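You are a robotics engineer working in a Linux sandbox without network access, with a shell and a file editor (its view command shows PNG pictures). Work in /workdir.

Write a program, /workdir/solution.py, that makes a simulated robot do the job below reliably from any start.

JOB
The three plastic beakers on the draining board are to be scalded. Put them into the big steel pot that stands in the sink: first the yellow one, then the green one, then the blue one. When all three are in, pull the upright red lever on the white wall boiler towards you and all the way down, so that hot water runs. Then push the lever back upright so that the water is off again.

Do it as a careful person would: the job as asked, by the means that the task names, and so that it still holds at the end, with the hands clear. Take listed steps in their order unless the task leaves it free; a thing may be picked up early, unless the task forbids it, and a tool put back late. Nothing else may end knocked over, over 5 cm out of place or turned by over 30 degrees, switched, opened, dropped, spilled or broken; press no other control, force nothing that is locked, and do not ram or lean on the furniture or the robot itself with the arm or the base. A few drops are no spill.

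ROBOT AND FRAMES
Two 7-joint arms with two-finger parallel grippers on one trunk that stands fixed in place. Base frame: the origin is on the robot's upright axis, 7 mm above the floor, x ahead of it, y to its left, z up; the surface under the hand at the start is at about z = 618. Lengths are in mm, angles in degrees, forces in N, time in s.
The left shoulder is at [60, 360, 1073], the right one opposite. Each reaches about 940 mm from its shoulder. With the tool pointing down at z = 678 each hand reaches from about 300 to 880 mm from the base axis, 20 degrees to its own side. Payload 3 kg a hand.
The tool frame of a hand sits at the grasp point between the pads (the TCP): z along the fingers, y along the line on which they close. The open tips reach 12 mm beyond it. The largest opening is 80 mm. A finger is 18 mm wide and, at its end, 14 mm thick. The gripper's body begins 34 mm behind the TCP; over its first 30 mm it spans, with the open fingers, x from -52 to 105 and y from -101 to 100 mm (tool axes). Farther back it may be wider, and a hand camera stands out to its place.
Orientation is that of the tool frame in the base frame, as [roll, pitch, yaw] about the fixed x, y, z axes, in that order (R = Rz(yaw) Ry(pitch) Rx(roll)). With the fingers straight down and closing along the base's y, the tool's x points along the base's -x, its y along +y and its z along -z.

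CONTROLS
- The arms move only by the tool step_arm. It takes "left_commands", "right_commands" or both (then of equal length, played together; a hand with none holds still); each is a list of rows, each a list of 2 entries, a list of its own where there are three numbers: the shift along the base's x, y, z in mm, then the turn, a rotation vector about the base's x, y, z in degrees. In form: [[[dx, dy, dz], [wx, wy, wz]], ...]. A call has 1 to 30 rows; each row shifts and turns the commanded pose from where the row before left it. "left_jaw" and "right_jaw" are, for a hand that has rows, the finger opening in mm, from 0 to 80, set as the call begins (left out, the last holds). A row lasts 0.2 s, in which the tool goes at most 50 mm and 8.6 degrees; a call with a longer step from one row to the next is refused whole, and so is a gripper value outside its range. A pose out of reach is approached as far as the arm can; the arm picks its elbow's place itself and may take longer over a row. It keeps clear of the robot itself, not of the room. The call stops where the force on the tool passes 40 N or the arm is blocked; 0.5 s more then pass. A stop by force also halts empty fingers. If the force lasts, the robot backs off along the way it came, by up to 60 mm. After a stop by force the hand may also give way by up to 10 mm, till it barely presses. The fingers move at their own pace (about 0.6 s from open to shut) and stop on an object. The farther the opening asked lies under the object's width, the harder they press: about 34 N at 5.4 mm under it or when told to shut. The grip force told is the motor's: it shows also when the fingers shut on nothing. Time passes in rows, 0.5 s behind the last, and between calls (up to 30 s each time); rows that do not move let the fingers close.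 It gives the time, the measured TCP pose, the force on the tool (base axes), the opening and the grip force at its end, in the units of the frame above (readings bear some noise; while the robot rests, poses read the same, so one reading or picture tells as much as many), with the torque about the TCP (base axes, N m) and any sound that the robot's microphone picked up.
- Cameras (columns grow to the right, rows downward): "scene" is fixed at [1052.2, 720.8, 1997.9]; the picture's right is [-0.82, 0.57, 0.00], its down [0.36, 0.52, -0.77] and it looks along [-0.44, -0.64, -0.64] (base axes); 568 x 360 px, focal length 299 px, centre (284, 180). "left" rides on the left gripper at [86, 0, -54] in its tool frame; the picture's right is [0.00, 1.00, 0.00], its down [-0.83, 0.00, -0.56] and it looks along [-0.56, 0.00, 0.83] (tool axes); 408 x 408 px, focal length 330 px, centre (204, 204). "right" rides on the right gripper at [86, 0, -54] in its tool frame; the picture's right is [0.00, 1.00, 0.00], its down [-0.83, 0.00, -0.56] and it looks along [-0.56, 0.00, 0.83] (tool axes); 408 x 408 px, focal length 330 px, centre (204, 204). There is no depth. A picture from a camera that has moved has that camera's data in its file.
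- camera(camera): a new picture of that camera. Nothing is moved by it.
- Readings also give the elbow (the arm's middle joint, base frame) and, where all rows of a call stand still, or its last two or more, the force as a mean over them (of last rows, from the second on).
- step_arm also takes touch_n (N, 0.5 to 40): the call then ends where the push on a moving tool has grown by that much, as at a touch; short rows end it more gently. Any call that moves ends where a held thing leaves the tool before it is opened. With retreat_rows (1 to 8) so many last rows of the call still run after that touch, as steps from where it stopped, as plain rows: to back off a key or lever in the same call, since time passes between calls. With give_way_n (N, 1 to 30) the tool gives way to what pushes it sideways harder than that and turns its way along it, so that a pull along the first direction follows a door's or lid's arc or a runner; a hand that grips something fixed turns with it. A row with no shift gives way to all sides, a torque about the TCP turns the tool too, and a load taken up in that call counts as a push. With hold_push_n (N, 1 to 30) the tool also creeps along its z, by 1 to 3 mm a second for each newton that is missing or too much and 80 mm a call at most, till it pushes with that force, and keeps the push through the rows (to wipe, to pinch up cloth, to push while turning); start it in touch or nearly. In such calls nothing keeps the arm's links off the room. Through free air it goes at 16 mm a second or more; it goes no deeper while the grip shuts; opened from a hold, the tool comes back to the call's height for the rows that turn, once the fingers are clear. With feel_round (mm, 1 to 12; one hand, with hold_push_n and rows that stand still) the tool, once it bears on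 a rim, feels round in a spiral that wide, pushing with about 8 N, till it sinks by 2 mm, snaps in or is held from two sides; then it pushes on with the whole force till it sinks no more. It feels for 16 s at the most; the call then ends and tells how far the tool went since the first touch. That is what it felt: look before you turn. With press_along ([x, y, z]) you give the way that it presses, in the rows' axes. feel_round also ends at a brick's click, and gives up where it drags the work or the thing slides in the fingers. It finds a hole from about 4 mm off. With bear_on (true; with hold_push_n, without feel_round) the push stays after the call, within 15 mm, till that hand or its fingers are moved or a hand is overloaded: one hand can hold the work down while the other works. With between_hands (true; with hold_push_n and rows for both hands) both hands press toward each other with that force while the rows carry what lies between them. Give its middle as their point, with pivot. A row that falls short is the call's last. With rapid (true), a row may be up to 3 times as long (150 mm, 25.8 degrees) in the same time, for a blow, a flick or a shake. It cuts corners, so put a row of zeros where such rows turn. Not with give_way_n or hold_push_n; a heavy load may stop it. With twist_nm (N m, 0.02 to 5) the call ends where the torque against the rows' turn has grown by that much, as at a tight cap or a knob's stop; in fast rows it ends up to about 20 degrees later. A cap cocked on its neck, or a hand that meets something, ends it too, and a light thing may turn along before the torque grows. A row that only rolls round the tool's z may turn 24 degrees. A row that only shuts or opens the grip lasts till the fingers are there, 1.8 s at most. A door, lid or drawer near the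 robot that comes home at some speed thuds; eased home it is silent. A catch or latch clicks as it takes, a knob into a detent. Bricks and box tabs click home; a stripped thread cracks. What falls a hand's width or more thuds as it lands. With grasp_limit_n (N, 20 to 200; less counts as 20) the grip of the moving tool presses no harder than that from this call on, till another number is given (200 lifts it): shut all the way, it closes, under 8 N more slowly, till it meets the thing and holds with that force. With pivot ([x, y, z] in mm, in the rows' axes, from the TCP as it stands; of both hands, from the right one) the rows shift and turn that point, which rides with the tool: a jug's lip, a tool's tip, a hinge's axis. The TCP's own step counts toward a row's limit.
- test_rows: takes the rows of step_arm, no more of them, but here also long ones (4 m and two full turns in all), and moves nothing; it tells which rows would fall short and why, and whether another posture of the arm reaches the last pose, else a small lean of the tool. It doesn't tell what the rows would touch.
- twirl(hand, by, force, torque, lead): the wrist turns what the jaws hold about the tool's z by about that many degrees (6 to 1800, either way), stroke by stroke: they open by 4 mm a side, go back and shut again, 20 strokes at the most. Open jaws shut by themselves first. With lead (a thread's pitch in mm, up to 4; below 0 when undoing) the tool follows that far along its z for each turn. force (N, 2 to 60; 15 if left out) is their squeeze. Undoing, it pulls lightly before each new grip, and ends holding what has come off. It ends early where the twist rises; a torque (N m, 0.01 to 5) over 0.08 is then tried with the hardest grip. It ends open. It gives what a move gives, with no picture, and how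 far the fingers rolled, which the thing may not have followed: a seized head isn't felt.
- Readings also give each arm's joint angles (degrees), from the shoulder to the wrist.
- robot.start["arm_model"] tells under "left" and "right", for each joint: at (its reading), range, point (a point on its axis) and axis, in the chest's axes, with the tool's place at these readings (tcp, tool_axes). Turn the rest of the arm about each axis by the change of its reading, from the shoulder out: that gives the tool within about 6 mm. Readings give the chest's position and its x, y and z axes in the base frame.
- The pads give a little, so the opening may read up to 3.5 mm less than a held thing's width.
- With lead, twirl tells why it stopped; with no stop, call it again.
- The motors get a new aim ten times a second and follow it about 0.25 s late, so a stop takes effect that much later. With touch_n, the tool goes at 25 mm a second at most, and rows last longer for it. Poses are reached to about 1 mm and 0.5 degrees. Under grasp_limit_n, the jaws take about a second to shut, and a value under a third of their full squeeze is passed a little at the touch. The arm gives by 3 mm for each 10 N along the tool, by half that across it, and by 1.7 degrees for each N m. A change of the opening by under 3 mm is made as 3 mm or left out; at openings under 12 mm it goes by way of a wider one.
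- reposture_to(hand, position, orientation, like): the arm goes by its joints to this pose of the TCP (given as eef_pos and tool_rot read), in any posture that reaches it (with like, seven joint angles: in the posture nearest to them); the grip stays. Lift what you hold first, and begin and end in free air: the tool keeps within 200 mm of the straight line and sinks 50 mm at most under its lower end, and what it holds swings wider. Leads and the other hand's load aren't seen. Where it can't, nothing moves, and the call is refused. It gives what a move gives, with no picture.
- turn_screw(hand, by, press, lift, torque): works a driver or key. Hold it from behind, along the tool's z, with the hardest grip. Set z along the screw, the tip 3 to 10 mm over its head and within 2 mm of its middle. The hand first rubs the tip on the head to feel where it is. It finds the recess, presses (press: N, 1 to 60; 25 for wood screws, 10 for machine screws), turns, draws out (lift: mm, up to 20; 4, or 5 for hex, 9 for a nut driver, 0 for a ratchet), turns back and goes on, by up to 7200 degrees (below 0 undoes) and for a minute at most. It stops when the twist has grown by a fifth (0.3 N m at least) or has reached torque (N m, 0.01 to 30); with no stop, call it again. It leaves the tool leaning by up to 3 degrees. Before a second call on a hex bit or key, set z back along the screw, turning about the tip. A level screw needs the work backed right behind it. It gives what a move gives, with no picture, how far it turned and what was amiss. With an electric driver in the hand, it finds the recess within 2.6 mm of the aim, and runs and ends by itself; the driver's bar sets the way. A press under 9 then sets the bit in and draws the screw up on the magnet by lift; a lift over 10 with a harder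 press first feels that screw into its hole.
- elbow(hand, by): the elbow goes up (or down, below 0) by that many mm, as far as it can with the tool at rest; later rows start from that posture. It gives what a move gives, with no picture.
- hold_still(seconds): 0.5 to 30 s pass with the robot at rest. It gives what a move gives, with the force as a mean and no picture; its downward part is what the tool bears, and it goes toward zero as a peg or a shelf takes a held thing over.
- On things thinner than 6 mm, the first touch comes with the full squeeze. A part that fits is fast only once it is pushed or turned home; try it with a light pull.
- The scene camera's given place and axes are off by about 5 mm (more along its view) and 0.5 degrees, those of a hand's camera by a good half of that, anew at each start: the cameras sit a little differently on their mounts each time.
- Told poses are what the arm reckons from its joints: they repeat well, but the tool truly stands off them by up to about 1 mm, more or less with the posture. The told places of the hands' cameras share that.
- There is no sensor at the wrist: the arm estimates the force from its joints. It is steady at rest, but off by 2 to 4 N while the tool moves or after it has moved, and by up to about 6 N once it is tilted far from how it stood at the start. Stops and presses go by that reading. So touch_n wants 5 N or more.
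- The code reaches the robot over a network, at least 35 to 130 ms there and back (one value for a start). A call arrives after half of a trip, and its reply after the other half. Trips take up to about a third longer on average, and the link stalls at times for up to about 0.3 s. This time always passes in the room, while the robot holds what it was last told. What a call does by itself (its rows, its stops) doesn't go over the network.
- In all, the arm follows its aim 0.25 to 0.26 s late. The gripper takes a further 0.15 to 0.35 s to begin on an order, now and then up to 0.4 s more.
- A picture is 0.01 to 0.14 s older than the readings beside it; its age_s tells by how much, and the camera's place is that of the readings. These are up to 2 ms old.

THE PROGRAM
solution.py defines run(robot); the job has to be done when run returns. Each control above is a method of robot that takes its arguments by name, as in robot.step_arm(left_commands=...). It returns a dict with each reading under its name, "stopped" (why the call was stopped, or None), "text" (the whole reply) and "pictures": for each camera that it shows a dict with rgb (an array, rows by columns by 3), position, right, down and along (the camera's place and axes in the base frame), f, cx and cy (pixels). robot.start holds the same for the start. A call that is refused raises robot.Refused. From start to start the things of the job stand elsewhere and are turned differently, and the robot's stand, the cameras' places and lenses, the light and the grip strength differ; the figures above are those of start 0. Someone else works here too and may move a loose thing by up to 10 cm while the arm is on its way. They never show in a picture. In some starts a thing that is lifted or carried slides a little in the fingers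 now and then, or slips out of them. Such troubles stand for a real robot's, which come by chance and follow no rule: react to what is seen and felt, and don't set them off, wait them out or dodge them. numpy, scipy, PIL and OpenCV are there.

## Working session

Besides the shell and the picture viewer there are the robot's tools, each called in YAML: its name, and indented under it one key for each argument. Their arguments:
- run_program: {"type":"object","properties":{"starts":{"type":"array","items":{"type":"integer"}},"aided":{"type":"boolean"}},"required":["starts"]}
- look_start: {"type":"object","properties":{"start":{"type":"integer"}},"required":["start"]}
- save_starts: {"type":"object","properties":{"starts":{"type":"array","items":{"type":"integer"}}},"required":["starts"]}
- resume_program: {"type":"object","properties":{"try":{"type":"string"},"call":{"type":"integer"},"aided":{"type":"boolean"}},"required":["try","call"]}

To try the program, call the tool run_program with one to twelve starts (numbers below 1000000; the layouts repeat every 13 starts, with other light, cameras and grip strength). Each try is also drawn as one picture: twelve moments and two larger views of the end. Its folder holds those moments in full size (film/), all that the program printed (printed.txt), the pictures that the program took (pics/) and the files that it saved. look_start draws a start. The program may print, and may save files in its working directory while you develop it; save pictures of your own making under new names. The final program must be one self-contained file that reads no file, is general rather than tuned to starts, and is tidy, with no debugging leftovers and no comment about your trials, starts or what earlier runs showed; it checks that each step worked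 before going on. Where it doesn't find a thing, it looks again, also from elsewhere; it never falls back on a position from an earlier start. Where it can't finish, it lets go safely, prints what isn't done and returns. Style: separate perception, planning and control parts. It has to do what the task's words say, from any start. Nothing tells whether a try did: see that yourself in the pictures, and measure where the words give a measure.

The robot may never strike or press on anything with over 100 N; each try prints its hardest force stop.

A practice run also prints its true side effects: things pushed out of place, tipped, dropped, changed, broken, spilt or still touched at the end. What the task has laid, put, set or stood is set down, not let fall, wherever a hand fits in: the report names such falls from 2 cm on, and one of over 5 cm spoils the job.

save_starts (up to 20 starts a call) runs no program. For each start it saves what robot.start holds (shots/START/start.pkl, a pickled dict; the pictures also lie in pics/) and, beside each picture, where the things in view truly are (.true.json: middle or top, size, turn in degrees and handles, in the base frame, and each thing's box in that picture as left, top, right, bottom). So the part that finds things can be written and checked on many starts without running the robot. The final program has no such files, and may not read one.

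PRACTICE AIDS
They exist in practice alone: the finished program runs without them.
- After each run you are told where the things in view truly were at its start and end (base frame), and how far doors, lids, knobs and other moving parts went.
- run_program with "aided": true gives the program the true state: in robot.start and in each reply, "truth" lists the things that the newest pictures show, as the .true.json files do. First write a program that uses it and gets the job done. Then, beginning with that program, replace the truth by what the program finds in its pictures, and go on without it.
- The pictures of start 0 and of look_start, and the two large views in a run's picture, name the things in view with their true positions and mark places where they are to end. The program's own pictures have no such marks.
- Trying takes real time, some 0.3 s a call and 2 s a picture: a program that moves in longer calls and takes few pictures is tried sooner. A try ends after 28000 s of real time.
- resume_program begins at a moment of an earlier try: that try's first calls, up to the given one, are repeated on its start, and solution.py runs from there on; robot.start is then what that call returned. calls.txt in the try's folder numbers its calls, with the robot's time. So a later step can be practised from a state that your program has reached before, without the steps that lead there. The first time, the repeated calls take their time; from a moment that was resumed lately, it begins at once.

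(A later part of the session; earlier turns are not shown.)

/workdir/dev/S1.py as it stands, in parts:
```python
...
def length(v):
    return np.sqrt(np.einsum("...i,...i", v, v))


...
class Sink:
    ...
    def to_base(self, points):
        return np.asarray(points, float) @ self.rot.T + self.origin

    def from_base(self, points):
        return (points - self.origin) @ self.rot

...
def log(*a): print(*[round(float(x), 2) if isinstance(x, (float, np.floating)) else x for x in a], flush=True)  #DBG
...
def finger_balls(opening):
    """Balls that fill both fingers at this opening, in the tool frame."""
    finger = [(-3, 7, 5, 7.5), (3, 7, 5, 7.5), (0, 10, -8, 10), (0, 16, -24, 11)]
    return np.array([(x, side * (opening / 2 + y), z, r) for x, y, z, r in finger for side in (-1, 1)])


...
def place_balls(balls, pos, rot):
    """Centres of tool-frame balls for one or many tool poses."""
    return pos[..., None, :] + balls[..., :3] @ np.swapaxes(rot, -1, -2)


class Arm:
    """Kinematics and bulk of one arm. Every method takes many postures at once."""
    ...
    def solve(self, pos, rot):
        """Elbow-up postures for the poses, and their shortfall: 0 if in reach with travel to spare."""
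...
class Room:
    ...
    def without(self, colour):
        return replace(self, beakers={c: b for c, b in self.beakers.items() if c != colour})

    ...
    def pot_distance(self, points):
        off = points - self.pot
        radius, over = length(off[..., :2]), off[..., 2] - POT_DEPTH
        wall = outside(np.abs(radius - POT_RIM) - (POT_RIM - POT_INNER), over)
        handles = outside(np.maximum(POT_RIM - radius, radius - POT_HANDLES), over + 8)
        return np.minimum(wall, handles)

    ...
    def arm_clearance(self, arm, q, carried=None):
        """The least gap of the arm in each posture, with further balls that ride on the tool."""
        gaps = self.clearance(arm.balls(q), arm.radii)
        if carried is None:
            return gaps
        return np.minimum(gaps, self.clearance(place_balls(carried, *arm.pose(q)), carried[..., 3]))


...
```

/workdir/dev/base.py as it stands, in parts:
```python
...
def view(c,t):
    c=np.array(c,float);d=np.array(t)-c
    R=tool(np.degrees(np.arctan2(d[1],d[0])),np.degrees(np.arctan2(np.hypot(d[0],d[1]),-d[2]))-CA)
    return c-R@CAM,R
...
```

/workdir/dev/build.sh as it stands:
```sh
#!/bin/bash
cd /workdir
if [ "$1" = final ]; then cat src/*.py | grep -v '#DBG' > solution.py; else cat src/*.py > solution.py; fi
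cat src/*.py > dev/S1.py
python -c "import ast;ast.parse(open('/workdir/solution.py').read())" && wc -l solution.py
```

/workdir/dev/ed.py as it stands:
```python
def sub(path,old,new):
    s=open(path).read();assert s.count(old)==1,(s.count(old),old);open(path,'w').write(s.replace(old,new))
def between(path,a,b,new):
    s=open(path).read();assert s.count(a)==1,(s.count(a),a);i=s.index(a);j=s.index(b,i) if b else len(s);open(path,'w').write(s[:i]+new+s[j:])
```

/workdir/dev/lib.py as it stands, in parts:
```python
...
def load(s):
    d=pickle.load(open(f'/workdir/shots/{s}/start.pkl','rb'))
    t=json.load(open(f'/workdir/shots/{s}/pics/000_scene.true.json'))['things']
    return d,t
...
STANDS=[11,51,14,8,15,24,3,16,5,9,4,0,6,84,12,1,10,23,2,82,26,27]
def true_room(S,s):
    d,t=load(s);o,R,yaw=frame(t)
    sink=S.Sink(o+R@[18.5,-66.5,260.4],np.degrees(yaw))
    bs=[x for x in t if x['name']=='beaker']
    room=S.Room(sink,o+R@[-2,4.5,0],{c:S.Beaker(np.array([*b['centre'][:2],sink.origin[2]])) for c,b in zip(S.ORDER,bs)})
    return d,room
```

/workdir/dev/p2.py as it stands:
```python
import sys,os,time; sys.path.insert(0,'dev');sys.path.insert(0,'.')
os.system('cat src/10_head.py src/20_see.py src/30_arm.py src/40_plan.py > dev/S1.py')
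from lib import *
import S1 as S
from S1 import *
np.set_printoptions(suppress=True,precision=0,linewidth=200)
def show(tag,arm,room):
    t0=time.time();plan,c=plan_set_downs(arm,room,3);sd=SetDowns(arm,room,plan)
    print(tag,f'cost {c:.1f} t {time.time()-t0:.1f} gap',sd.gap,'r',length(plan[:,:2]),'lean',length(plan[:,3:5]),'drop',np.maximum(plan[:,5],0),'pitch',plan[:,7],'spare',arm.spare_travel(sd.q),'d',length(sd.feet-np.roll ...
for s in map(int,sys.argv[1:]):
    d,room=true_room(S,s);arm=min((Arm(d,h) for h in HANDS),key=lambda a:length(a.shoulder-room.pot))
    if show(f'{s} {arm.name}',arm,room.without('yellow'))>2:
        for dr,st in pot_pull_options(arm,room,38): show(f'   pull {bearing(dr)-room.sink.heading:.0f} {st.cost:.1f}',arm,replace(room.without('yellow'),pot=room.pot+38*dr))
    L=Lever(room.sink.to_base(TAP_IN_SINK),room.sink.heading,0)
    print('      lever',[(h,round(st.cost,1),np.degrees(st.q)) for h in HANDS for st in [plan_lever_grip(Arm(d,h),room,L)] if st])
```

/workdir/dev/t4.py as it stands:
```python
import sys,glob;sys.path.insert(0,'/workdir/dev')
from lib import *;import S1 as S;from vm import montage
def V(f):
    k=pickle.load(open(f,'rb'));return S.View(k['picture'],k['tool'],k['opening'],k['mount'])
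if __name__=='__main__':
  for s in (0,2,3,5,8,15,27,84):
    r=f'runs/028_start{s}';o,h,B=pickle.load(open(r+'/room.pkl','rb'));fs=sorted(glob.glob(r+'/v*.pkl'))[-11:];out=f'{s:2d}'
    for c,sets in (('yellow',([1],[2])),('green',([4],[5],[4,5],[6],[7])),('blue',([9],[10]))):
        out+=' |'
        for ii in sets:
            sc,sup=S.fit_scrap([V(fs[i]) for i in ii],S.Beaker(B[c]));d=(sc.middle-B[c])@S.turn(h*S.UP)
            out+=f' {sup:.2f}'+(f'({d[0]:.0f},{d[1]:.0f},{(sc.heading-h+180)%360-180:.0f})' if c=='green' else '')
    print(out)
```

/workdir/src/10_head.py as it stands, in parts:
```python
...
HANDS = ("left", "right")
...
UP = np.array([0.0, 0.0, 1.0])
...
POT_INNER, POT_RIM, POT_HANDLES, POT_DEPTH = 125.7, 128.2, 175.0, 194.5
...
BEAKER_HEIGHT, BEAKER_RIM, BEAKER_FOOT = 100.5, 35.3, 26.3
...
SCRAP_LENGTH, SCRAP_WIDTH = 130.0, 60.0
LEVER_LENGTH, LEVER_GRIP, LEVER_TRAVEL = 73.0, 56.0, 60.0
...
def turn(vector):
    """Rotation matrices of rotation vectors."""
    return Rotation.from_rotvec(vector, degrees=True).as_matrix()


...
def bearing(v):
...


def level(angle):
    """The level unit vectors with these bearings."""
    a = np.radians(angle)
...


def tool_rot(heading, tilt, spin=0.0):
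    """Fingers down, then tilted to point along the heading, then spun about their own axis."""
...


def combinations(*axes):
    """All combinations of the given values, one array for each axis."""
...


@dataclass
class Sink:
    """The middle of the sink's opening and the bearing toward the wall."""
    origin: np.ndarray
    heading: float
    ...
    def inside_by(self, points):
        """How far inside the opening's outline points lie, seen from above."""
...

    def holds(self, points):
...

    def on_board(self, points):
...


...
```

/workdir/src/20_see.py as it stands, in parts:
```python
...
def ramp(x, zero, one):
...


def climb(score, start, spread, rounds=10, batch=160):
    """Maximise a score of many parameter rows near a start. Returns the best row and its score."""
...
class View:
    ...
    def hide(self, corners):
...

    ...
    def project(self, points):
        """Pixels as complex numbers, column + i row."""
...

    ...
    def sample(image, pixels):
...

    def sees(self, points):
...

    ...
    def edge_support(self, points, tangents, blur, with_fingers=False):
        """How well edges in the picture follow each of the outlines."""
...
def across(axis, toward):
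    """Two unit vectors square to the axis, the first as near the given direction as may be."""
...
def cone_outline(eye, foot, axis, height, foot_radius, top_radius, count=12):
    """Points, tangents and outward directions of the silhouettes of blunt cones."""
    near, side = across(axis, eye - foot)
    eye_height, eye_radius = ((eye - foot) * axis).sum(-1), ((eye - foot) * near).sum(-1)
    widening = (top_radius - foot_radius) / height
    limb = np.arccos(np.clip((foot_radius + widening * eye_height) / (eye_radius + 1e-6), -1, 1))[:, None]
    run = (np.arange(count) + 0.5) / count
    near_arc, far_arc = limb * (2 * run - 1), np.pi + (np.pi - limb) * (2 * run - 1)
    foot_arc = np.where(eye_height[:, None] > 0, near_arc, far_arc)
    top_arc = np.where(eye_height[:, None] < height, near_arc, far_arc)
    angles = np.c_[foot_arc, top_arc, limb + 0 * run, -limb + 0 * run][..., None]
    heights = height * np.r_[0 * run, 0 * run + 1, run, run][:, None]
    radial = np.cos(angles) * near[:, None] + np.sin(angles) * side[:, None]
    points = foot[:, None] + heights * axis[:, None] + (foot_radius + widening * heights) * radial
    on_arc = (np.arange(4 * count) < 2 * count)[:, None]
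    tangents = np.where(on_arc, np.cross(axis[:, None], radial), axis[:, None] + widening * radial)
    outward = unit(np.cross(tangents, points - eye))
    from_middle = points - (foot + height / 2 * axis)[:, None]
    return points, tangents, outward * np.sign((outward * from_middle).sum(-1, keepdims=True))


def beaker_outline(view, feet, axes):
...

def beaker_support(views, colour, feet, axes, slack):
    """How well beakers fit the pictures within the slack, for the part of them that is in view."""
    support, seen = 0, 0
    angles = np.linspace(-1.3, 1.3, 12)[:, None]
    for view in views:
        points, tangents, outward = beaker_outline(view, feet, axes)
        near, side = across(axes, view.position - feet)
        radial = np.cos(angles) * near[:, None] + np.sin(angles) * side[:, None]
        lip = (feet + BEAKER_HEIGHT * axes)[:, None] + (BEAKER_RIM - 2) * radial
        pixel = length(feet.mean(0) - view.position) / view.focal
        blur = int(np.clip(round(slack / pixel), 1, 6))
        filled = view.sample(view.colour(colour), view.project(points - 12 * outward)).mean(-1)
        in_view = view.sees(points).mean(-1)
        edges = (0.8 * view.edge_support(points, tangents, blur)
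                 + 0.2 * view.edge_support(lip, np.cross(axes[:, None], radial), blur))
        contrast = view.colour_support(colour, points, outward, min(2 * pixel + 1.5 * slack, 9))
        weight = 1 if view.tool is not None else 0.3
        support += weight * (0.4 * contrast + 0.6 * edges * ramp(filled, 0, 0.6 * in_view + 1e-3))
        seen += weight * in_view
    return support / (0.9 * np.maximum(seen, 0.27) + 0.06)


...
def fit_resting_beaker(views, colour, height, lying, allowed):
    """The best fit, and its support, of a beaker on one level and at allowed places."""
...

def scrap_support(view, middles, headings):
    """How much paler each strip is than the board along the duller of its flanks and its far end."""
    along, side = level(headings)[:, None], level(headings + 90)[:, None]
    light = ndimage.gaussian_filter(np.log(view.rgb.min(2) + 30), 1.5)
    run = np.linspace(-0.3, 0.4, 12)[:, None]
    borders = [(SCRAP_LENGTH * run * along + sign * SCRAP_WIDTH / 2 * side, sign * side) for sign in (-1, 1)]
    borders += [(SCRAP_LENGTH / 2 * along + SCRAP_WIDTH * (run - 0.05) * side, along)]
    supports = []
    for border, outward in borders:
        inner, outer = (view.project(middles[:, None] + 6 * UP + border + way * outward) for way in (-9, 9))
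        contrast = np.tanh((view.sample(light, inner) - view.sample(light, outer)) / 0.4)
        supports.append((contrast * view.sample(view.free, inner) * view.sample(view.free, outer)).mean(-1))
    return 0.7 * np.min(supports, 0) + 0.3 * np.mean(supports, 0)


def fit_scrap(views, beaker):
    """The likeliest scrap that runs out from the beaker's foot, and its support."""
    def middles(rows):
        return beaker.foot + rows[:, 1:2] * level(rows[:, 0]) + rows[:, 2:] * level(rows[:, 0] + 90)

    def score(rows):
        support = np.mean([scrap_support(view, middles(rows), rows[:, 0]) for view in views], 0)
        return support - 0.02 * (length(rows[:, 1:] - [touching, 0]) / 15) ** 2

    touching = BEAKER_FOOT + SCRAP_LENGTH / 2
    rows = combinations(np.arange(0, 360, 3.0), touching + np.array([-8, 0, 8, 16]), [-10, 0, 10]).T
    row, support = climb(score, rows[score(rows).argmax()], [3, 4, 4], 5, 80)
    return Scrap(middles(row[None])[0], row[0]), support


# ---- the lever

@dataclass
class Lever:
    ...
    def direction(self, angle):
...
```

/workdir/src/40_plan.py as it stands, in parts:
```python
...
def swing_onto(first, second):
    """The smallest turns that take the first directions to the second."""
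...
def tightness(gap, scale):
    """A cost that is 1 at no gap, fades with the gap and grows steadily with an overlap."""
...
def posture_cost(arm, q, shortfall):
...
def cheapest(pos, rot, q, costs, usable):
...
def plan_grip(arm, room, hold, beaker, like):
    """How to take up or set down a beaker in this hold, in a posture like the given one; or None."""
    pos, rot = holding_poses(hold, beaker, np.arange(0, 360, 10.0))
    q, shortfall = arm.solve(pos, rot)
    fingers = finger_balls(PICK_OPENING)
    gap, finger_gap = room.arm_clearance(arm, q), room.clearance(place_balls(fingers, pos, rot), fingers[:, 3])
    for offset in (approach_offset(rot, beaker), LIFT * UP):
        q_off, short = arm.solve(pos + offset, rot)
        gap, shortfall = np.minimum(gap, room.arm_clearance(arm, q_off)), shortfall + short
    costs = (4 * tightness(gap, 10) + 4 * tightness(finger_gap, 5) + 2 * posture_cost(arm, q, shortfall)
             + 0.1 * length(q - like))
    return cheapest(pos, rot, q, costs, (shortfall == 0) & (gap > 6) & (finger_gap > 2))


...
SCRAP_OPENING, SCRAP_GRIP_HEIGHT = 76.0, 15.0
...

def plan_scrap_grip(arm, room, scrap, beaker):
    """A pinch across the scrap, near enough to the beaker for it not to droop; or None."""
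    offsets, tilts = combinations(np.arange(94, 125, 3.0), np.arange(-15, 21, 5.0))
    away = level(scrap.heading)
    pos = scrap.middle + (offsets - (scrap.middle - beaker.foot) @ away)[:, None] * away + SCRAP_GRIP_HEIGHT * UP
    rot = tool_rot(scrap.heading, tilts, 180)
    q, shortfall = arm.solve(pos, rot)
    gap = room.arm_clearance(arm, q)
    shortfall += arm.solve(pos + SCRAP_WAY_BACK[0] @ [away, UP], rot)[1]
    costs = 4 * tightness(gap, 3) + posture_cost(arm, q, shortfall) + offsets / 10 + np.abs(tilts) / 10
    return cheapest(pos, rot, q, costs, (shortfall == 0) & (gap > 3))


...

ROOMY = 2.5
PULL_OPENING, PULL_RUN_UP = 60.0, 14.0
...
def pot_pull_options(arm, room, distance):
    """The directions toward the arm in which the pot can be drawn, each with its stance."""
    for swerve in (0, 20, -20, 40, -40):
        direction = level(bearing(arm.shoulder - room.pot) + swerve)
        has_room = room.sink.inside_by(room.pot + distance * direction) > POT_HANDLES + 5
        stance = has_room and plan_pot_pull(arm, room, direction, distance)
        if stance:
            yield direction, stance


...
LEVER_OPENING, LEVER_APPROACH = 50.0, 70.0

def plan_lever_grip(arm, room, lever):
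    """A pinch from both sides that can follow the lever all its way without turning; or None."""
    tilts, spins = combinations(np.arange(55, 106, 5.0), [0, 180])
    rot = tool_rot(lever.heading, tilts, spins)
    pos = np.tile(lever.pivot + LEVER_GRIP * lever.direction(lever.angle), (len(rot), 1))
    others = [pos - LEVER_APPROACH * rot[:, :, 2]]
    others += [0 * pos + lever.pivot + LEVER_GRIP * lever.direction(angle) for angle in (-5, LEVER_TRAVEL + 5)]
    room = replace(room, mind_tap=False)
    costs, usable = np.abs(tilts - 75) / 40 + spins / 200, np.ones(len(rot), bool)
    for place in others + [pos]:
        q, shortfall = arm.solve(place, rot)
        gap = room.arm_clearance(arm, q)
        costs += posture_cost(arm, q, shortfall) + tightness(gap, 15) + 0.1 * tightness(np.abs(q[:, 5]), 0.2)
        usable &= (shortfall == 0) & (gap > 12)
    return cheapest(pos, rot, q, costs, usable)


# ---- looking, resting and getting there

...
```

View /tmp/m.png

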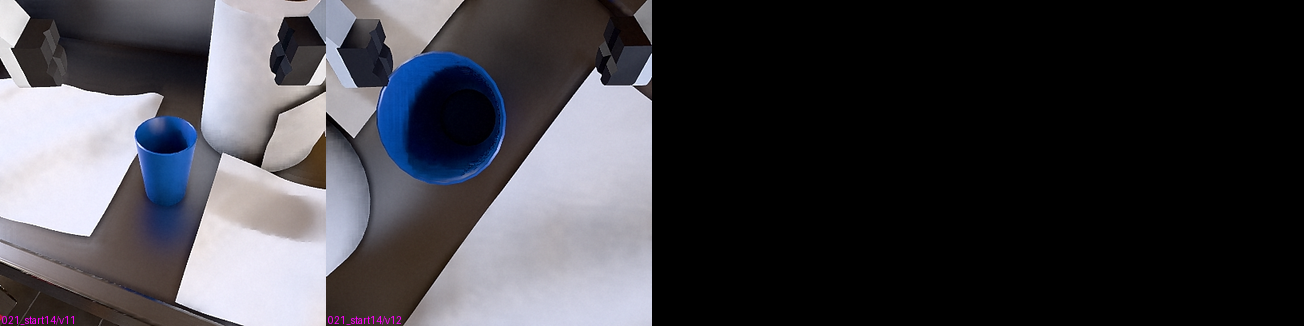

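```bash
cd /workdir && cat > /tmp/e.py <<'EOF'
import sys;sys.path.insert(0,'/workdir/dev')
from ed import *
between('src/20_see.py','''    angles = np.c_[foot_arc, top_arc, limb + 0 * run''','''    tangents = np.where(on_arc''','''    rim_only = limb < 0.8
    rim = np.pi + (np.pi - limb) * np.linspace(-1, 1, 4 * count)
    angles = np.where(rim_only, rim, np.c_[foot_arc, top_arc, limb + 0 * run, -limb + 0 * run])[..., None]
    heights = height * np.where(rim_only, 1, np.r_[0 * run, 0 * run + 1, run, run])[..., None]
    radial = np.cos(angles) * near[:, None] + np.sin(angles) * side[:, None]
    points = foot[:, None] + heights * axis[:, None] + (foot_radius + widening * heights) * radial
    on_arc = (rim_only | (np.arange(4 * count) < 2 * count))[..., None]
''')
between('src/20_see.py','''def scrap_support(''','''# ---- the lever''','''def scrap_support(view, middles, headings):
    """How far each strip shows creases along it and is paler than the board on three sides."""
    along, side = level(headings)[:, None], level(headings + 90)[:, None]
    run = np.linspace(-0.3, 0.4, 12)[:, None]
    borders = [(SCRAP_LENGTH * run * along + sign * SCRAP_WIDTH / 2 * side, sign * side) for sign in (-1, 1)]
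    borders += [(SCRAP_LENGTH / 2 * along + SCRAP_WIDTH * (run - 0.05) * side, along)]
    light = ndimage.gaussian_filter(np.log(view.rgb.min(2) + 30), 1.5)
    contrasts = []
    for border, outward in borders:
        inner, outer = (view.project(middles[:, None] + 6 * UP + border + way * outward) for way in (-9, 9))
        contrast = np.tanh((view.sample(light, inner) - view.sample(light, outer)) / 0.4)
        contrasts.append((contrast * view.sample(view.free, inner) * view.sample(view.free, outer)).mean(-1))
    lengthwise, crosswise = combinations(run[:, 0], np.linspace(-0.5, 0.5, 13))[..., None]
    area = middles[:, None] + 12 * UP + SCRAP_LENGTH * lengthwise * along + SCRAP_WIDTH * crosswise * side
    creases = view.edge_support(area, along, 2)
    return (0.6 * np.min(contrasts, 0) + 0.4 * np.mean(contrasts, 0)) * ramp(creases, 0.02, 0.12)


def fit_scrap(views, beaker, sink):
    """The bearing of the likeliest scrap that runs out from the beaker's foot, and its support."""
    def score(rows):
        middles = beaker.foot + rows[:, 1:2] * level(rows[:, 0])
        support = np.mean([scrap_support(view, middles, rows[:, 0] + rows[:, 2]) for view in views], 0)
        ends = middles + SCRAP_LENGTH / 2 * level(rows[:, 0])
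        return support * (sink.on_board(ends) & ~sink.holds(ends)) - 0.02 * ((rows[:, 1] - touching) / 15) ** 2

    touching = BEAKER_FOOT + SCRAP_LENGTH / 2
    rows = combinations(np.arange(0, 360, 3.0), touching + np.array([-9, 0, 9]), [-8, 0, 8]).T
    row, support = climb(score, rows[score(rows).argmax()], [2, 4, 3], 4, 80)
    return row[0], support


''')
between('src/10_head.py','''

@dataclass
class Scrap:''',None,'')
EOF
python /tmp/e.py; dev/build.sh; sed -i "s/sc,sup=S.fit_scrap.*/b,sup=S.fit_scrap([V(fs[i]) for i in ii],S.Beaker(B[c]),S.Sink(o,h))/; s/out+=f' {sup:.2f}'.*/out+=f' {sup:.2f}({(b-h+180)%360-180:.0f})'/; s/\[4,5\],/[4,6],/" dev/t4.py; python dev/t4.py; cat > /tmp/t.py <<'EOF'
import sys;sys.path.insert(0,'/workdir/dev')
from t4 import *
sink=S.Sink(np.array([471.7,-699.9,903.9]),-40.37)
for i in (11,12,14,16):print(S.fit_resting_beaker([V(f'runs/021_start14/v{i}.pkl')],'blue',903.9,False,sink.on_board))
print([x['centre'] for x in load(14)[1] if x['name']=='beaker'])
EOF
python /tmp/t.py; sed -i '2d' dev/p2.py; python dev/p2.py 23 2 27 82 84 26
```

```text
1641 solution.py
 0 | 0.17(4) 0.26(13) | 0.50(3) 0.32(-0) 0.38(2) 0.41(-101) 0.45(-9) | 0.15(-118) 0.27(109)
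 2 | 0.26(2) 0.26(10) | 0.82(1) 0.28(-1) 0.74(0) 0.75(-0) 0.56(2) | 0.31(24) 0.18(-12)
 3 | 0.27(1) 0.24(11) | 0.69(-1) 0.24(103) 0.41(-1) 0.36(-98) 0.41(-52) | 0.04(37) 0.04(-7)
 5 | 0.27(4) 0.27(12) | 0.69(2) 0.47(1) 0.62(1) 0.64(1) 0.40(1) | 0.15(-140) 0.43(-159)
 8 | 0.22(4) 0.27(11) | 0.69(2) 0.42(1) 0.60(1) 0.58(0) 0.18(111) | 0.11(41) 0.04(-3)
15 | 0.25(3) 0.29(10) | 0.76(1) 0.45(1) 0.66(1) 0.58(1) 0.25(115) | 0.31(21) 0.04(100)
27 | 0.29(-4) 0.26(9) | 0.81(-3) 0.25(104) 0.60(-4) 0.45(-3) 0.48(-6) | 0.13(142) 0.29(-162)
84 | 0.21(4) 0.28(11) | 0.86(-0) 0.24(105) 0.71(-0) 0.62(-0) 0.50(-4) | 0.15(140) 0.19(6)
(Beaker(foot=array([896.1,  26.7, 903.9]), axis=array([0., 0., 1.])), 0.8263039659771394)
(Beaker(foot=array([900.4,  28.2, 903.9]), axis=array([0., 0., 1.])), 0.9189349290874718)
(Beaker(foot=array([900.3,  28.3, 903.9]), axis=array([0., 0., 1.])), 0.9315832083776993)
(Beaker(foot=array([900.3,  28. , 903.9]), axis=array([0., 0., 1.])), 0.9181797061131163)
[[484.0, -350.0, 954.0], [551.0, -242.0, 954.0], [899.0, 27.0, 954.0]]
23 right cost 5.4 t 3.4 gap [10.  9.  6.] r [51. 58. 55.] lean [8. 6. 3.] drop [9. 0. 0.] pitch [-15. -19.  -5.] spare [11. 14.  8.] d [ 83. 102.  98.]
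   pull -162 0.9 cost 1.0 t 3.5 gap [17. 14. 11.] r [56. 47. 52.] lean [6. 2. 1.] drop [0. 0. 0.] pitch [-17.  -1.   1.] spare [17. 22. 22.] d [84. 84. 96.]
   pull -142 0.3 cost 1.3 t 3.4 gap [12. 16. 11.] r [59. 43. 51.] lean [6. 2. 4.] drop [0. 0. 0.] pitch [ -8. -10.  -2.] spare [13. 21. 22.] d [87. 84. 90.]
      lever [('right', 1.0, array([  7.,  36.,  -0.,  45., -12.,   9.,  12.]))]
2 right cost 1.9 t 3.5 gap [12. 11. 10.] r [50. 60. 51.] lean [6. 7. 1.] drop [0. 0. 0.] pitch [15. -8. -3.] spare [12. 18. 16.] d [ 84.  88. 104.]
      lever [('right', 0.6, array([ 10.,  31.,  -0.,  50., -15.,  15.,  15.]))]
27 left cost 6.1 t 3.4 gap [7. 8. 6.] r [41. 59. 56.] lean [9. 5. 4.] drop [13.  0.  0.] pitch [ 22. -14.  -4.] spare [19. 15. 11.] d [87. 87. 95.]
      lever [('left', 0.4, array([  8.,  25.,   0.,  52., -82.,  58.,  75.]))]
82 left cost 384.5 t 2.9 gap [-0. -0. -0.] r [64. 60. 65.] lean [0. 0. 0.] drop [1. 0. 0.] pitch [18. -5. -2.] spare [61. 61. 61.] d [111.  89. 121.]
      lever []
84 right cost 1.0 t 3.5 gap [15. 14. 11.] r [58. 51. 51.] lean [6. 4. 1.] drop [0. 0. 0.] pitch [11. -7.  1.] spare [17. 20. 22.] d [86. 90. 98.]
      lever [('right', 0.3, array([  8.,  27.,  -0.,  52., -20.,  22.,  20.]))]
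26 left cost 1.2 t 3.4 gap [13. 18. 10.] r [64. 43. 49.] lean [5. 2. 1.] drop [0. 0. 0.] pitch [ 19. -13.  -3.] spare [16. 17. 19.] d [85. 83. 91.]
      lever [('left', 0.1, array([ -0.,  23.,   0.,  50., -56.,  54.,  55.]))]
```

```bash
cd /workdir && cat > /tmp/t.py <<'EOF'
import sys;sys.path.insert(0,'/workdir/dev')
from t4 import *
for s in STANDS:
    d,room=true_room(S,s);arm=min((S.Arm(d,h) for h in S.HANDS),key=lambda a:S.length(a.shoulder-room.pot))
    tap=room.sink.to_base(S.TAP_IN_SINK)+56*S.UP
    print(s,arm.name,room.sink.from_base(arm.shoulder).round(),round(S.length((room.pot-arm.shoulder)[:2])),round(S.length(tap-arm.shoulder)),end=' | ')
EOF
python /tmp/t.py; cat > /tmp/t5.py <<'EOF'
import sys;sys.path.insert(0,'/workdir/dev')
from t4 import *
from S1 import *
def parts(view, middles, headings,k):
    along, side = level(headings)[:, None], level(headings + 90)[:, None]
    run = np.linspace(-0.3, 0.4, 12)[:, None]
    borders = [(SCRAP_LENGTH * run * along + sign * SCRAP_WIDTH / 2 * side, sign * side) for sign in (-1, 1)]
    borders += [(SCRAP_LENGTH / 2 * along + SCRAP_WIDTH * (run - 0.05) * side, along)]
    light = ndimage.gaussian_filter(np.log(view.rgb.min(2) + 30), 1.5)
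    contrasts = []
    for border, outward in borders:
        inner, outer = (view.project(middles[:, None] + 6 * UP + border + way * outward) for way in (-9, 9))
        contrast = np.tanh((view.sample(light, inner) - view.sample(light, outer)) / k)
        contrasts.append((contrast * view.sample(view.free, inner) * view.sample(view.free, outer)).mean(-1))
    lengthwise, crosswise = combinations(run[:, 0], np.linspace(-0.5, 0.5, 13))[..., None]
    area = middles[:, None] + 12 * UP + SCRAP_LENGTH * lengthwise * along + SCRAP_WIDTH * crosswise * side
    return np.array(contrasts),np.array([view.edge_support(area[:,crosswise[:,0]*sg>0], along, 2) for sg in (-1,1)])
for s in (0,2,3,5,8,15,27,84):
    r=f'runs/028_start{s}';o,h,B=pickle.load(open(r+'/room.pkl','rb'));fs=sorted(glob.glob(r+'/v*.pkl'))[-11:];out=f'\n{s:2d}'
    for i in (4,5,6):
        c,e=parts(V(fs[i]),(B['green']+91*level(h+1))[None],np.array([h+6.]),0.25);out+=' | '+' '.join(f'{x:5.2f}' for x in np.r_[c[:,0],e[:,0]])
    print(out,end='')
EOF
python /tmp/t5.py
```

```text
11 right [-469.  188.  169.] 463 628 | 51 right [-552.  263.  169.] 565 696 | 14 right [-530.  -18.  169.] 517 690 | 8 right [-510.  268.  178.] 527 660 | 15 right [-645.  204.  176.] 639 757 | 24 right [-741.  119.  187.] 722 828 | 3 right [-691. -316.  171.] 774 920 | 16 right [-792.   85.  178.] 771 878 | 5 right [-769.   86.  175.] 748 860 | 9 right [-753.   -5.  180.] 737 855 | 4 right [-734.   22.  185.] 715 832 | 0 right [-767.   67.  185.] 747 855 | 6 right [-729. -161.  173.] 745 881 | 84 right [-829.   39.  182.] 809 913 | 12 right [-744.   23.  178.] 725 844 | 1 right [-777.  -49.  175.] 765 886 | 10 right [-812.  107.  185.] 792 891 | 23 right [-862.  107.  187.] 842 934 | 2 right [-847.   82.  182.] 826 924 | 82 left [-565.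  750.  171.] 871 920 | 26 left [-639.  593.  174.] 809 873 | 27 left [-553.  705.  184.] 828 878 | 
 0 |  0.71  0.67  0.97  0.06  0.09 |  0.13  0.66  0.89  0.20  0.06 |  0.64  0.84  0.69  0.06  0.08
 2 |  0.80  0.98  1.00  0.11  0.16 | -0.11  0.90  0.89  0.34  0.11 |  0.69  0.99  0.38  0.09  0.14
 3 |  0.59  0.87  0.98  0.10  0.27 | -0.29  0.77  0.78  0.23  0.07 |  0.38  0.99  0.90  0.03  0.09
 5 |  0.74  0.71  0.99  0.09  0.23 |  0.40  0.50  0.97  0.31  0.12 |  0.73  0.91  0.71  0.10  0.12
 8 |  0.75  0.72  0.99  0.09  0.19 |  0.25  0.71  0.89  0.30  0.08 |  0.79  0.98  0.84  0.07  0.12
15 |  0.76  0.87  1.00  0.08  0.22 |  0.37  0.54  0.96  0.26  0.08 |  0.81  0.93  0.69  0.08  0.10
27 |  0.43  0.97  0.99  0.09  0.26 | -0.71  0.76  0.76  0.26  0.09 | -0.08  0.97  0.72  0.07  0.24
84 |  0.80  1.00  0.99  0.11  0.20 | -0.53  0.72  0.74  0.30  0.07 |  0.69  0.99  0.59  0.08  0.11
```

```bash
cd /workdir && cat > /tmp/e.py <<'EOF'
import sys;sys.path.insert(0,'/workdir/dev')
from ed import *
between('src/20_see.py','''def scrap_support(''','''# ---- the lever''','''def scrap_support(view, middles, headings):
    """How far each strip has creases along both its halves and is paler than the board on three sides."""
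    along, side = level(headings)[:, None], level(headings + 90)[:, None]
    run = np.linspace(-0.3, 0.4, 12)[:, None]
    borders = [(SCRAP_LENGTH * run * along + sign * SCRAP_WIDTH / 2 * side, sign * side) for sign in (-1, 1)]
    borders += [(SCRAP_LENGTH / 2 * along + SCRAP_WIDTH * (run - 0.05) * side, along)]
    light = ndimage.gaussian_filter(np.log(view.rgb.min(2) + 30), 1.5)
    contrasts = []
    for border, outward in borders:
        inner, outer = (view.project(middles[:, None] + 6 * UP + border + way * outward) for way in (-9, 9))
        contrast = np.tanh((view.sample(light, inner) - view.sample(light, outer)) / 0.25)
        contrasts.append((contrast * view.sample(view.free, inner) * view.sample(view.free, outer)).mean(-1))
    lengthwise, crosswise = combinations(SCRAP_LENGTH * run[:, 0], np.linspace(4, SCRAP_WIDTH / 2, 6))[..., None]
    creases = [view.edge_support(middles[:, None] + 12 * UP + lengthwise * along + sign * crosswise * side, along, 2)
               for sign in (-1, 1)]
    return (0.5 * np.min(contrasts, 0) + 0.5 * np.mean(contrasts, 0)) * ramp(np.min(creases, 0), 0, 0.06)


def fit_scrap(views, beaker, sink):
    """The bearing of the likeliest scrap that runs out from the beaker's foot, and its support."""
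    def score(rows):
        middles = beaker.foot + rows[:, 1:2] * level(rows[:, 0])
        support = np.mean([scrap_support(view, middles, rows[:, 0] + rows[:, 2]) for view in views], 0)
        has_room = sink.on_board(middles + SCRAP_LENGTH / 2 * level(rows[:, 0])) & (sink.inside_by(middles) < -30)
        return support * has_room - 0.02 * ((rows[:, 1] - touching) / 15) ** 2

    touching = BEAKER_FOOT + SCRAP_LENGTH / 2
    rows = combinations(np.arange(0, 360, 3.0), touching + np.array([-9, 0, 9]), [-8, 0, 8]).T
    row, support = climb(score, rows[score(rows).argmax()], [2, 4, 3], 4, 80)
    return row[0], support


''')
sub('src/20_see.py','''def beaker_support(''','''def hide_beakers(view, beakers):
    for beaker in beakers:
        if view.sees(np.array([beaker.foot, beaker.middle, beaker.mouth])).any():
            view.hide(beaker_outline(view, beaker.foot[None], beaker.axis)[0][0])


def beaker_support(''')
sub('src/40_plan.py','> POT_HANDLES + 5','> POT_RIM + 10')
between('src/40_plan.py','''def plan_lever_grip(''','''# ---- looking, resting''','''def lever_poses(lever, rot, angles):
    """Tool poses on the lever at these angles, as near the given orientations as the pads allow."""
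    bar = lever.direction(angles)
    closing = np.broadcast_to(rot[..., 1], bar.shape)
    return lever.pivot + LEVER_GRIP * bar, swing_onto(closing, across(bar, closing)[0]) @ rot


def plan_lever_grip(arm, room, lever):
    """A pinch from both sides that can follow the lever all its way; or None."""
    swerves, tilts, spins = combinations([0, 8, -8, 16, -16], np.arange(55, 111, 5.0), [0, 180])
    pos, rot = lever_poses(lever, tool_rot(lever.heading + swerves, tilts, spins), np.full(len(tilts), lever.angle))
    others = [(pos - LEVER_APPROACH * rot[:, :, 2], rot)]
    others += [lever_poses(lever, rot, np.full(len(tilts), angle)) for angle in (-5, LEVER_TRAVEL + 5)]
    room = replace(room, mind_tap=False)
    costs, usable = np.abs(swerves) / 4 + np.abs(tilts - 75) / 40 + spins / 200, np.ones(len(rot), bool)
    for pose in others + [(pos, rot)]:
        q, shortfall = arm.solve(*pose)
        gap = room.arm_clearance(arm, q)
        costs += posture_cost(arm, q, shortfall) + tightness(gap, 15) + 0.1 * tightness(np.abs(q[:, 5]), 0.2)
        usable &= (shortfall == 0) & (gap > 12)
    return cheapest(pos, rot, q, costs, usable)


''')
between('src/40_plan.py','''def plan_scrap_grip(''','''    q, shortfall = arm.solve(pos, rot)
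    gap = room.arm_clearance(arm, q)
    shortfall +=''','''def plan_scrap_grip(arm, room, beaker, heading):
    """A pinch across the scrap, near enough to the beaker for the paper not to droop; or None."""
    offsets, tilts = combinations(np.arange(94, 125, 3.0), np.arange(-15, 21, 5.0))
    away = level(heading)
    pos, rot = beaker.foot + offsets[:, None] * away + SCRAP_GRIP_HEIGHT * UP, tool_rot(heading, tilts, 180)
''')
EOF
python /tmp/e.py; dev/build.sh; python - <<'EOF'
import re
s=open('/workdir/dev/t4.py').read()
s=s.replace("b,sup=S.fit_scrap([V(fs[i]) for i in ii],","vs=[V(fs[i]) for i in ii];[S.hide_beakers(v,map(S.Beaker,B.values())) for v in vs];b,sup=S.fit_scrap(vs,")
open('/workdir/dev/t4.py','w').write(s)
EOF
python dev/t4.py; python dev/p2.py 23 27 82 3
```

```text
1652 solution.py
 0 | 0.04(44) 0.12(51) | 0.71(1) 0.40(-0) 0.71(1) 0.74(1) 0.44(-2) | 0.21(-117) 0.34(109)
 2 | 0.29(9) 0.19(51) | 0.85(1) 0.36(0) 0.77(1) 0.83(-1) 0.52(3) | 0.33(-109) 0.24(-10)
 3 | 0.05(56) 0.09(50) | 0.81(-1) 0.32(104) 0.65(-1) 0.55(-2) 0.15(-110) | 0.05(34) 0.02(46)
 5 | 0.25(10) 0.19(50) | 0.78(1) 0.54(1) 0.76(1) 0.80(1) 0.40(0) | 0.20(-142) 0.21(14)
 8 | 0.05(57) 0.14(51) | 0.80(1) 0.49(1) 0.81(1) 0.87(0) 0.29(4) | 0.19(40) 0.25(5)
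15 | 0.09(8) 0.12(51) | 0.85(1) 0.51(1) 0.84(1) 0.86(0) 0.30(115) | 0.27(-107) 0.08(-28)
27 | 0.36(51) 0.14(50) | 0.88(-4) 0.33(104) 0.79(-4) 0.77(-3) 0.38(-116) | 0.20(-140) 0.08(42)
84 | 0.06(45) 0.25(53) | 0.87(0) 0.29(114) 0.81(-0) 0.84(-1) 0.51(-2) | 0.17(-146) 0.08(-177)
23 right cost 5.4 t 3.2 gap [10.  9.  6.] r [51. 58. 55.] lean [8. 6. 3.] drop [9. 0. 0.] pitch [-15. -19.  -5.] spare [11. 14.  8.] d [ 83. 102.  98.]
   pull -182 0.2 cost 0.9 t 3.1 gap [17. 12. 13.] r [56. 57. 47.] lean [5. 3. 1.] drop [0. 0. 0.] pitch [13.  3.  2.] spare [17. 21. 21.] d [ 87.  84. 100.]
   pull -162 0.9 cost 1.0 t 3.1 gap [17. 14. 11.] r [56. 47. 52.] lean [6. 2. 1.] drop [0. 0. 0.] pitch [-17.  -1.   1.] spare [17. 22. 22.] d [84. 84. 96.]
   pull 158 1.5 cost 1.0 t 3.1 gap [20. 12. 11.] r [50. 53. 60.] lean [4. 3. 2.] drop [0. 0. 0.] pitch [15. -0.  4.] spare [17. 22. 17.] d [ 88.  86. 107.]
   pull -142 0.3 cost 1.3 t 3.1 gap [12. 16. 11.] r [59. 43. 51.] lean [6. 2. 4.] drop [0. 0. 0.] pitch [ -8. -10.  -2.] spare [13. 21. 22.] d [87. 84. 90.]
      lever [('right', 1.0, array([  7.,  36.,  -0.,  45., -12.,   9.,  12.]))]
27 left cost 6.1 t 3.1 gap [7. 8. 6.] r [41. 59. 56.] lean [9. 5. 4.] drop [13.  0.  0.] pitch [ 22. -14.  -4.] spare [19. 15. 11.] d [87. 87. 95.]
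   pull -210 1.1 cost 1.1 t 3.0 gap [13. 12. 12.] r [62. 46. 57.] lean [6. 1. 2.] drop [0. 0. 0.] pitch [ 9. -9.  1.] spare [16. 22. 22.] d [ 91.  85. 102.]
   pull -190 0.5 cost 1.0 t 3.0 gap [13. 13. 12.] r [61. 51. 45.] lean [6. 0. 2.] drop [0. 0. 0.] pitch [16.  4. -1.] spare [20. 19. 20.] d [84. 87. 94.]
      lever [('left', 0.4, array([  8.,  25.,   0.,  52., -82.,  58.,  75.]))]
82 left cost 384.5 t 2.6 gap [-0. -0. -0.] r [64. 60. 65.] lean [0. 0. 0.] drop [1. 0. 0.] pitch [18. -5. -2.] spare [61. 61. 61.] d [111.  89. 121.]
      lever [('left', 3.4, array([  12.,   33.,    0.,   44., -105.,   45.,   91.]))]
3 right cost 0.5 t 3.1 gap [16. 15. 13.] r [54. 52. 56.] lean [1. 0. 1.] drop [0. 0. 0.] pitch [14.  9.  9.] spare [27. 29. 30.] d [104.  88.  85.]
      lever [('left', 0.0, array([ 26.,  17.,   0.,  60., -39.,  35.,  39.])), ('right', 1.1, array([ 35.,  32.,   0.,  43., -88.,  39.,  79.]))]
```

```bash
cd /workdir && cat > /tmp/e.py <<'EOF'
import sys;sys.path.insert(0,'/workdir/dev')
from ed import *
between('src/40_plan.py','''ROOMY = 2.5''','''# ---- the lever''','''# ---- a pot at the edge of the arm's reach

ROOMY = 3.0                     # the cost up to which set-downs need no better place for the pot
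PULL_DISTANCE, PULL_OPENING, PULL_RUN_UP = 38.0, 60.0, 12.0


def plan_pot_pull(arm, room, direction):
    """Where to dip the open fingers into the pot to draw it along by its wall; or None."""
    pulled = replace(room, pot=room.pot + PULL_DISTANCE * direction)
    if room.sink.inside_by(pulled.pot) < POT_RIM + 10:
        return None
    tilts, spins = combinations(np.arange(0, 41, 5.0), [0, 20, -20, 180, 160, -160])
    lean = turn(tilts[:, None] * level(bearing(arm.shoulder - room.pot) + 90))
    rot = lean @ tool_rot(bearing(-direction), 0, spins)
    fingers = finger_balls(PULL_OPENING)
    tips = place_balls(fingers[fingers[:, 2] > 0], np.zeros(3), rot)
    pos = room.pot + 60 * direction + (POT_DEPTH - 10 - tips[..., 2:].max(1)) * UP
    for _ in range(4):
        pos += (room.pot_distance(place_balls(fingers, pos, rot)) - fingers[:, 3]).min(1)[:, None] * direction
    q_end, short_end = arm.solve(pos + PULL_DISTANCE * direction, rot)
    pos = pos - PULL_RUN_UP * direction
    q, shortfall = arm.solve(pos, rot)
    gap = np.minimum(room.arm_clearance(arm, q), pulled.arm_clearance(arm, q_end))
    costs = 4 * tightness(gap, 8) + posture_cost(arm, q, shortfall) + tilts / 30 + np.abs(np.sin(np.radians(spins)))
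    return cheapest(pos, rot, q, costs, (shortfall + short_end == 0) & (gap > 7))


''')
EOF
cp src/40_plan.py /tmp/40_old.py; python /tmp/e.py; dev/build.sh; cat > /tmp/t.py <<'EOF'
import sys;sys.path.insert(0,'/workdir/dev');sys.argv=sys.argv[:1]
from p2 import *
for s in (82,):
    d,room=true_room(S,s);arm=min((Arm(d,h) for h in HANDS),key=lambda a:length(a.shoulder-room.pot))
    for sw in (0,15,30,45):
        dr=level(bearing(arm.shoulder-room.pot)+sw);st=plan_pot_pull(arm,room,dr)
        show(f'{sw} {st and (round(st.cost,1),st.rot[:,2]*57)}',arm,replace(room.without('yellow'),pot=room.pot+38*dr))
EOF
python /tmp/t.py
```

```text
1648 solution.py
0 None cost 14.6 t 2.9 gap [6. 7. 6.] r [33. 57. 54.] lean [12.  5.  5.] drop [19. 14. 17.] pitch [ 20. -10.  -7.] spare [19. 22. 18.] d [82. 78. 87.]
15 None cost 14.1 t 2.8 gap [7. 5. 6.] r [59. 63. 33.] lean [10.  9.  7.] drop [19.  9. 20.] pitch [-15.  -6. -18.] spare [22. 17. 20.] d [88. 92. 82.]
30 None cost 15.4 t 2.8 gap [6. 5. 3.] r [35. 67. 55.] lean [11.  6.  4.] drop [18. 14. 12.] pitch [-21. -10.  -1.] spare [18. 20. 18.] d [76. 97. 96.]
45 (1.2, array([  0.,   0., -57.])) cost 16.9 t 2.8 gap [4. 3. 5.] r [71. 59. 25.] lean [ 7. 10. 10.] drop [16.  8. 16.] pitch [ -8. -11. -25.] spare [21. 18. 16.] d [88. 87. 81.]
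```

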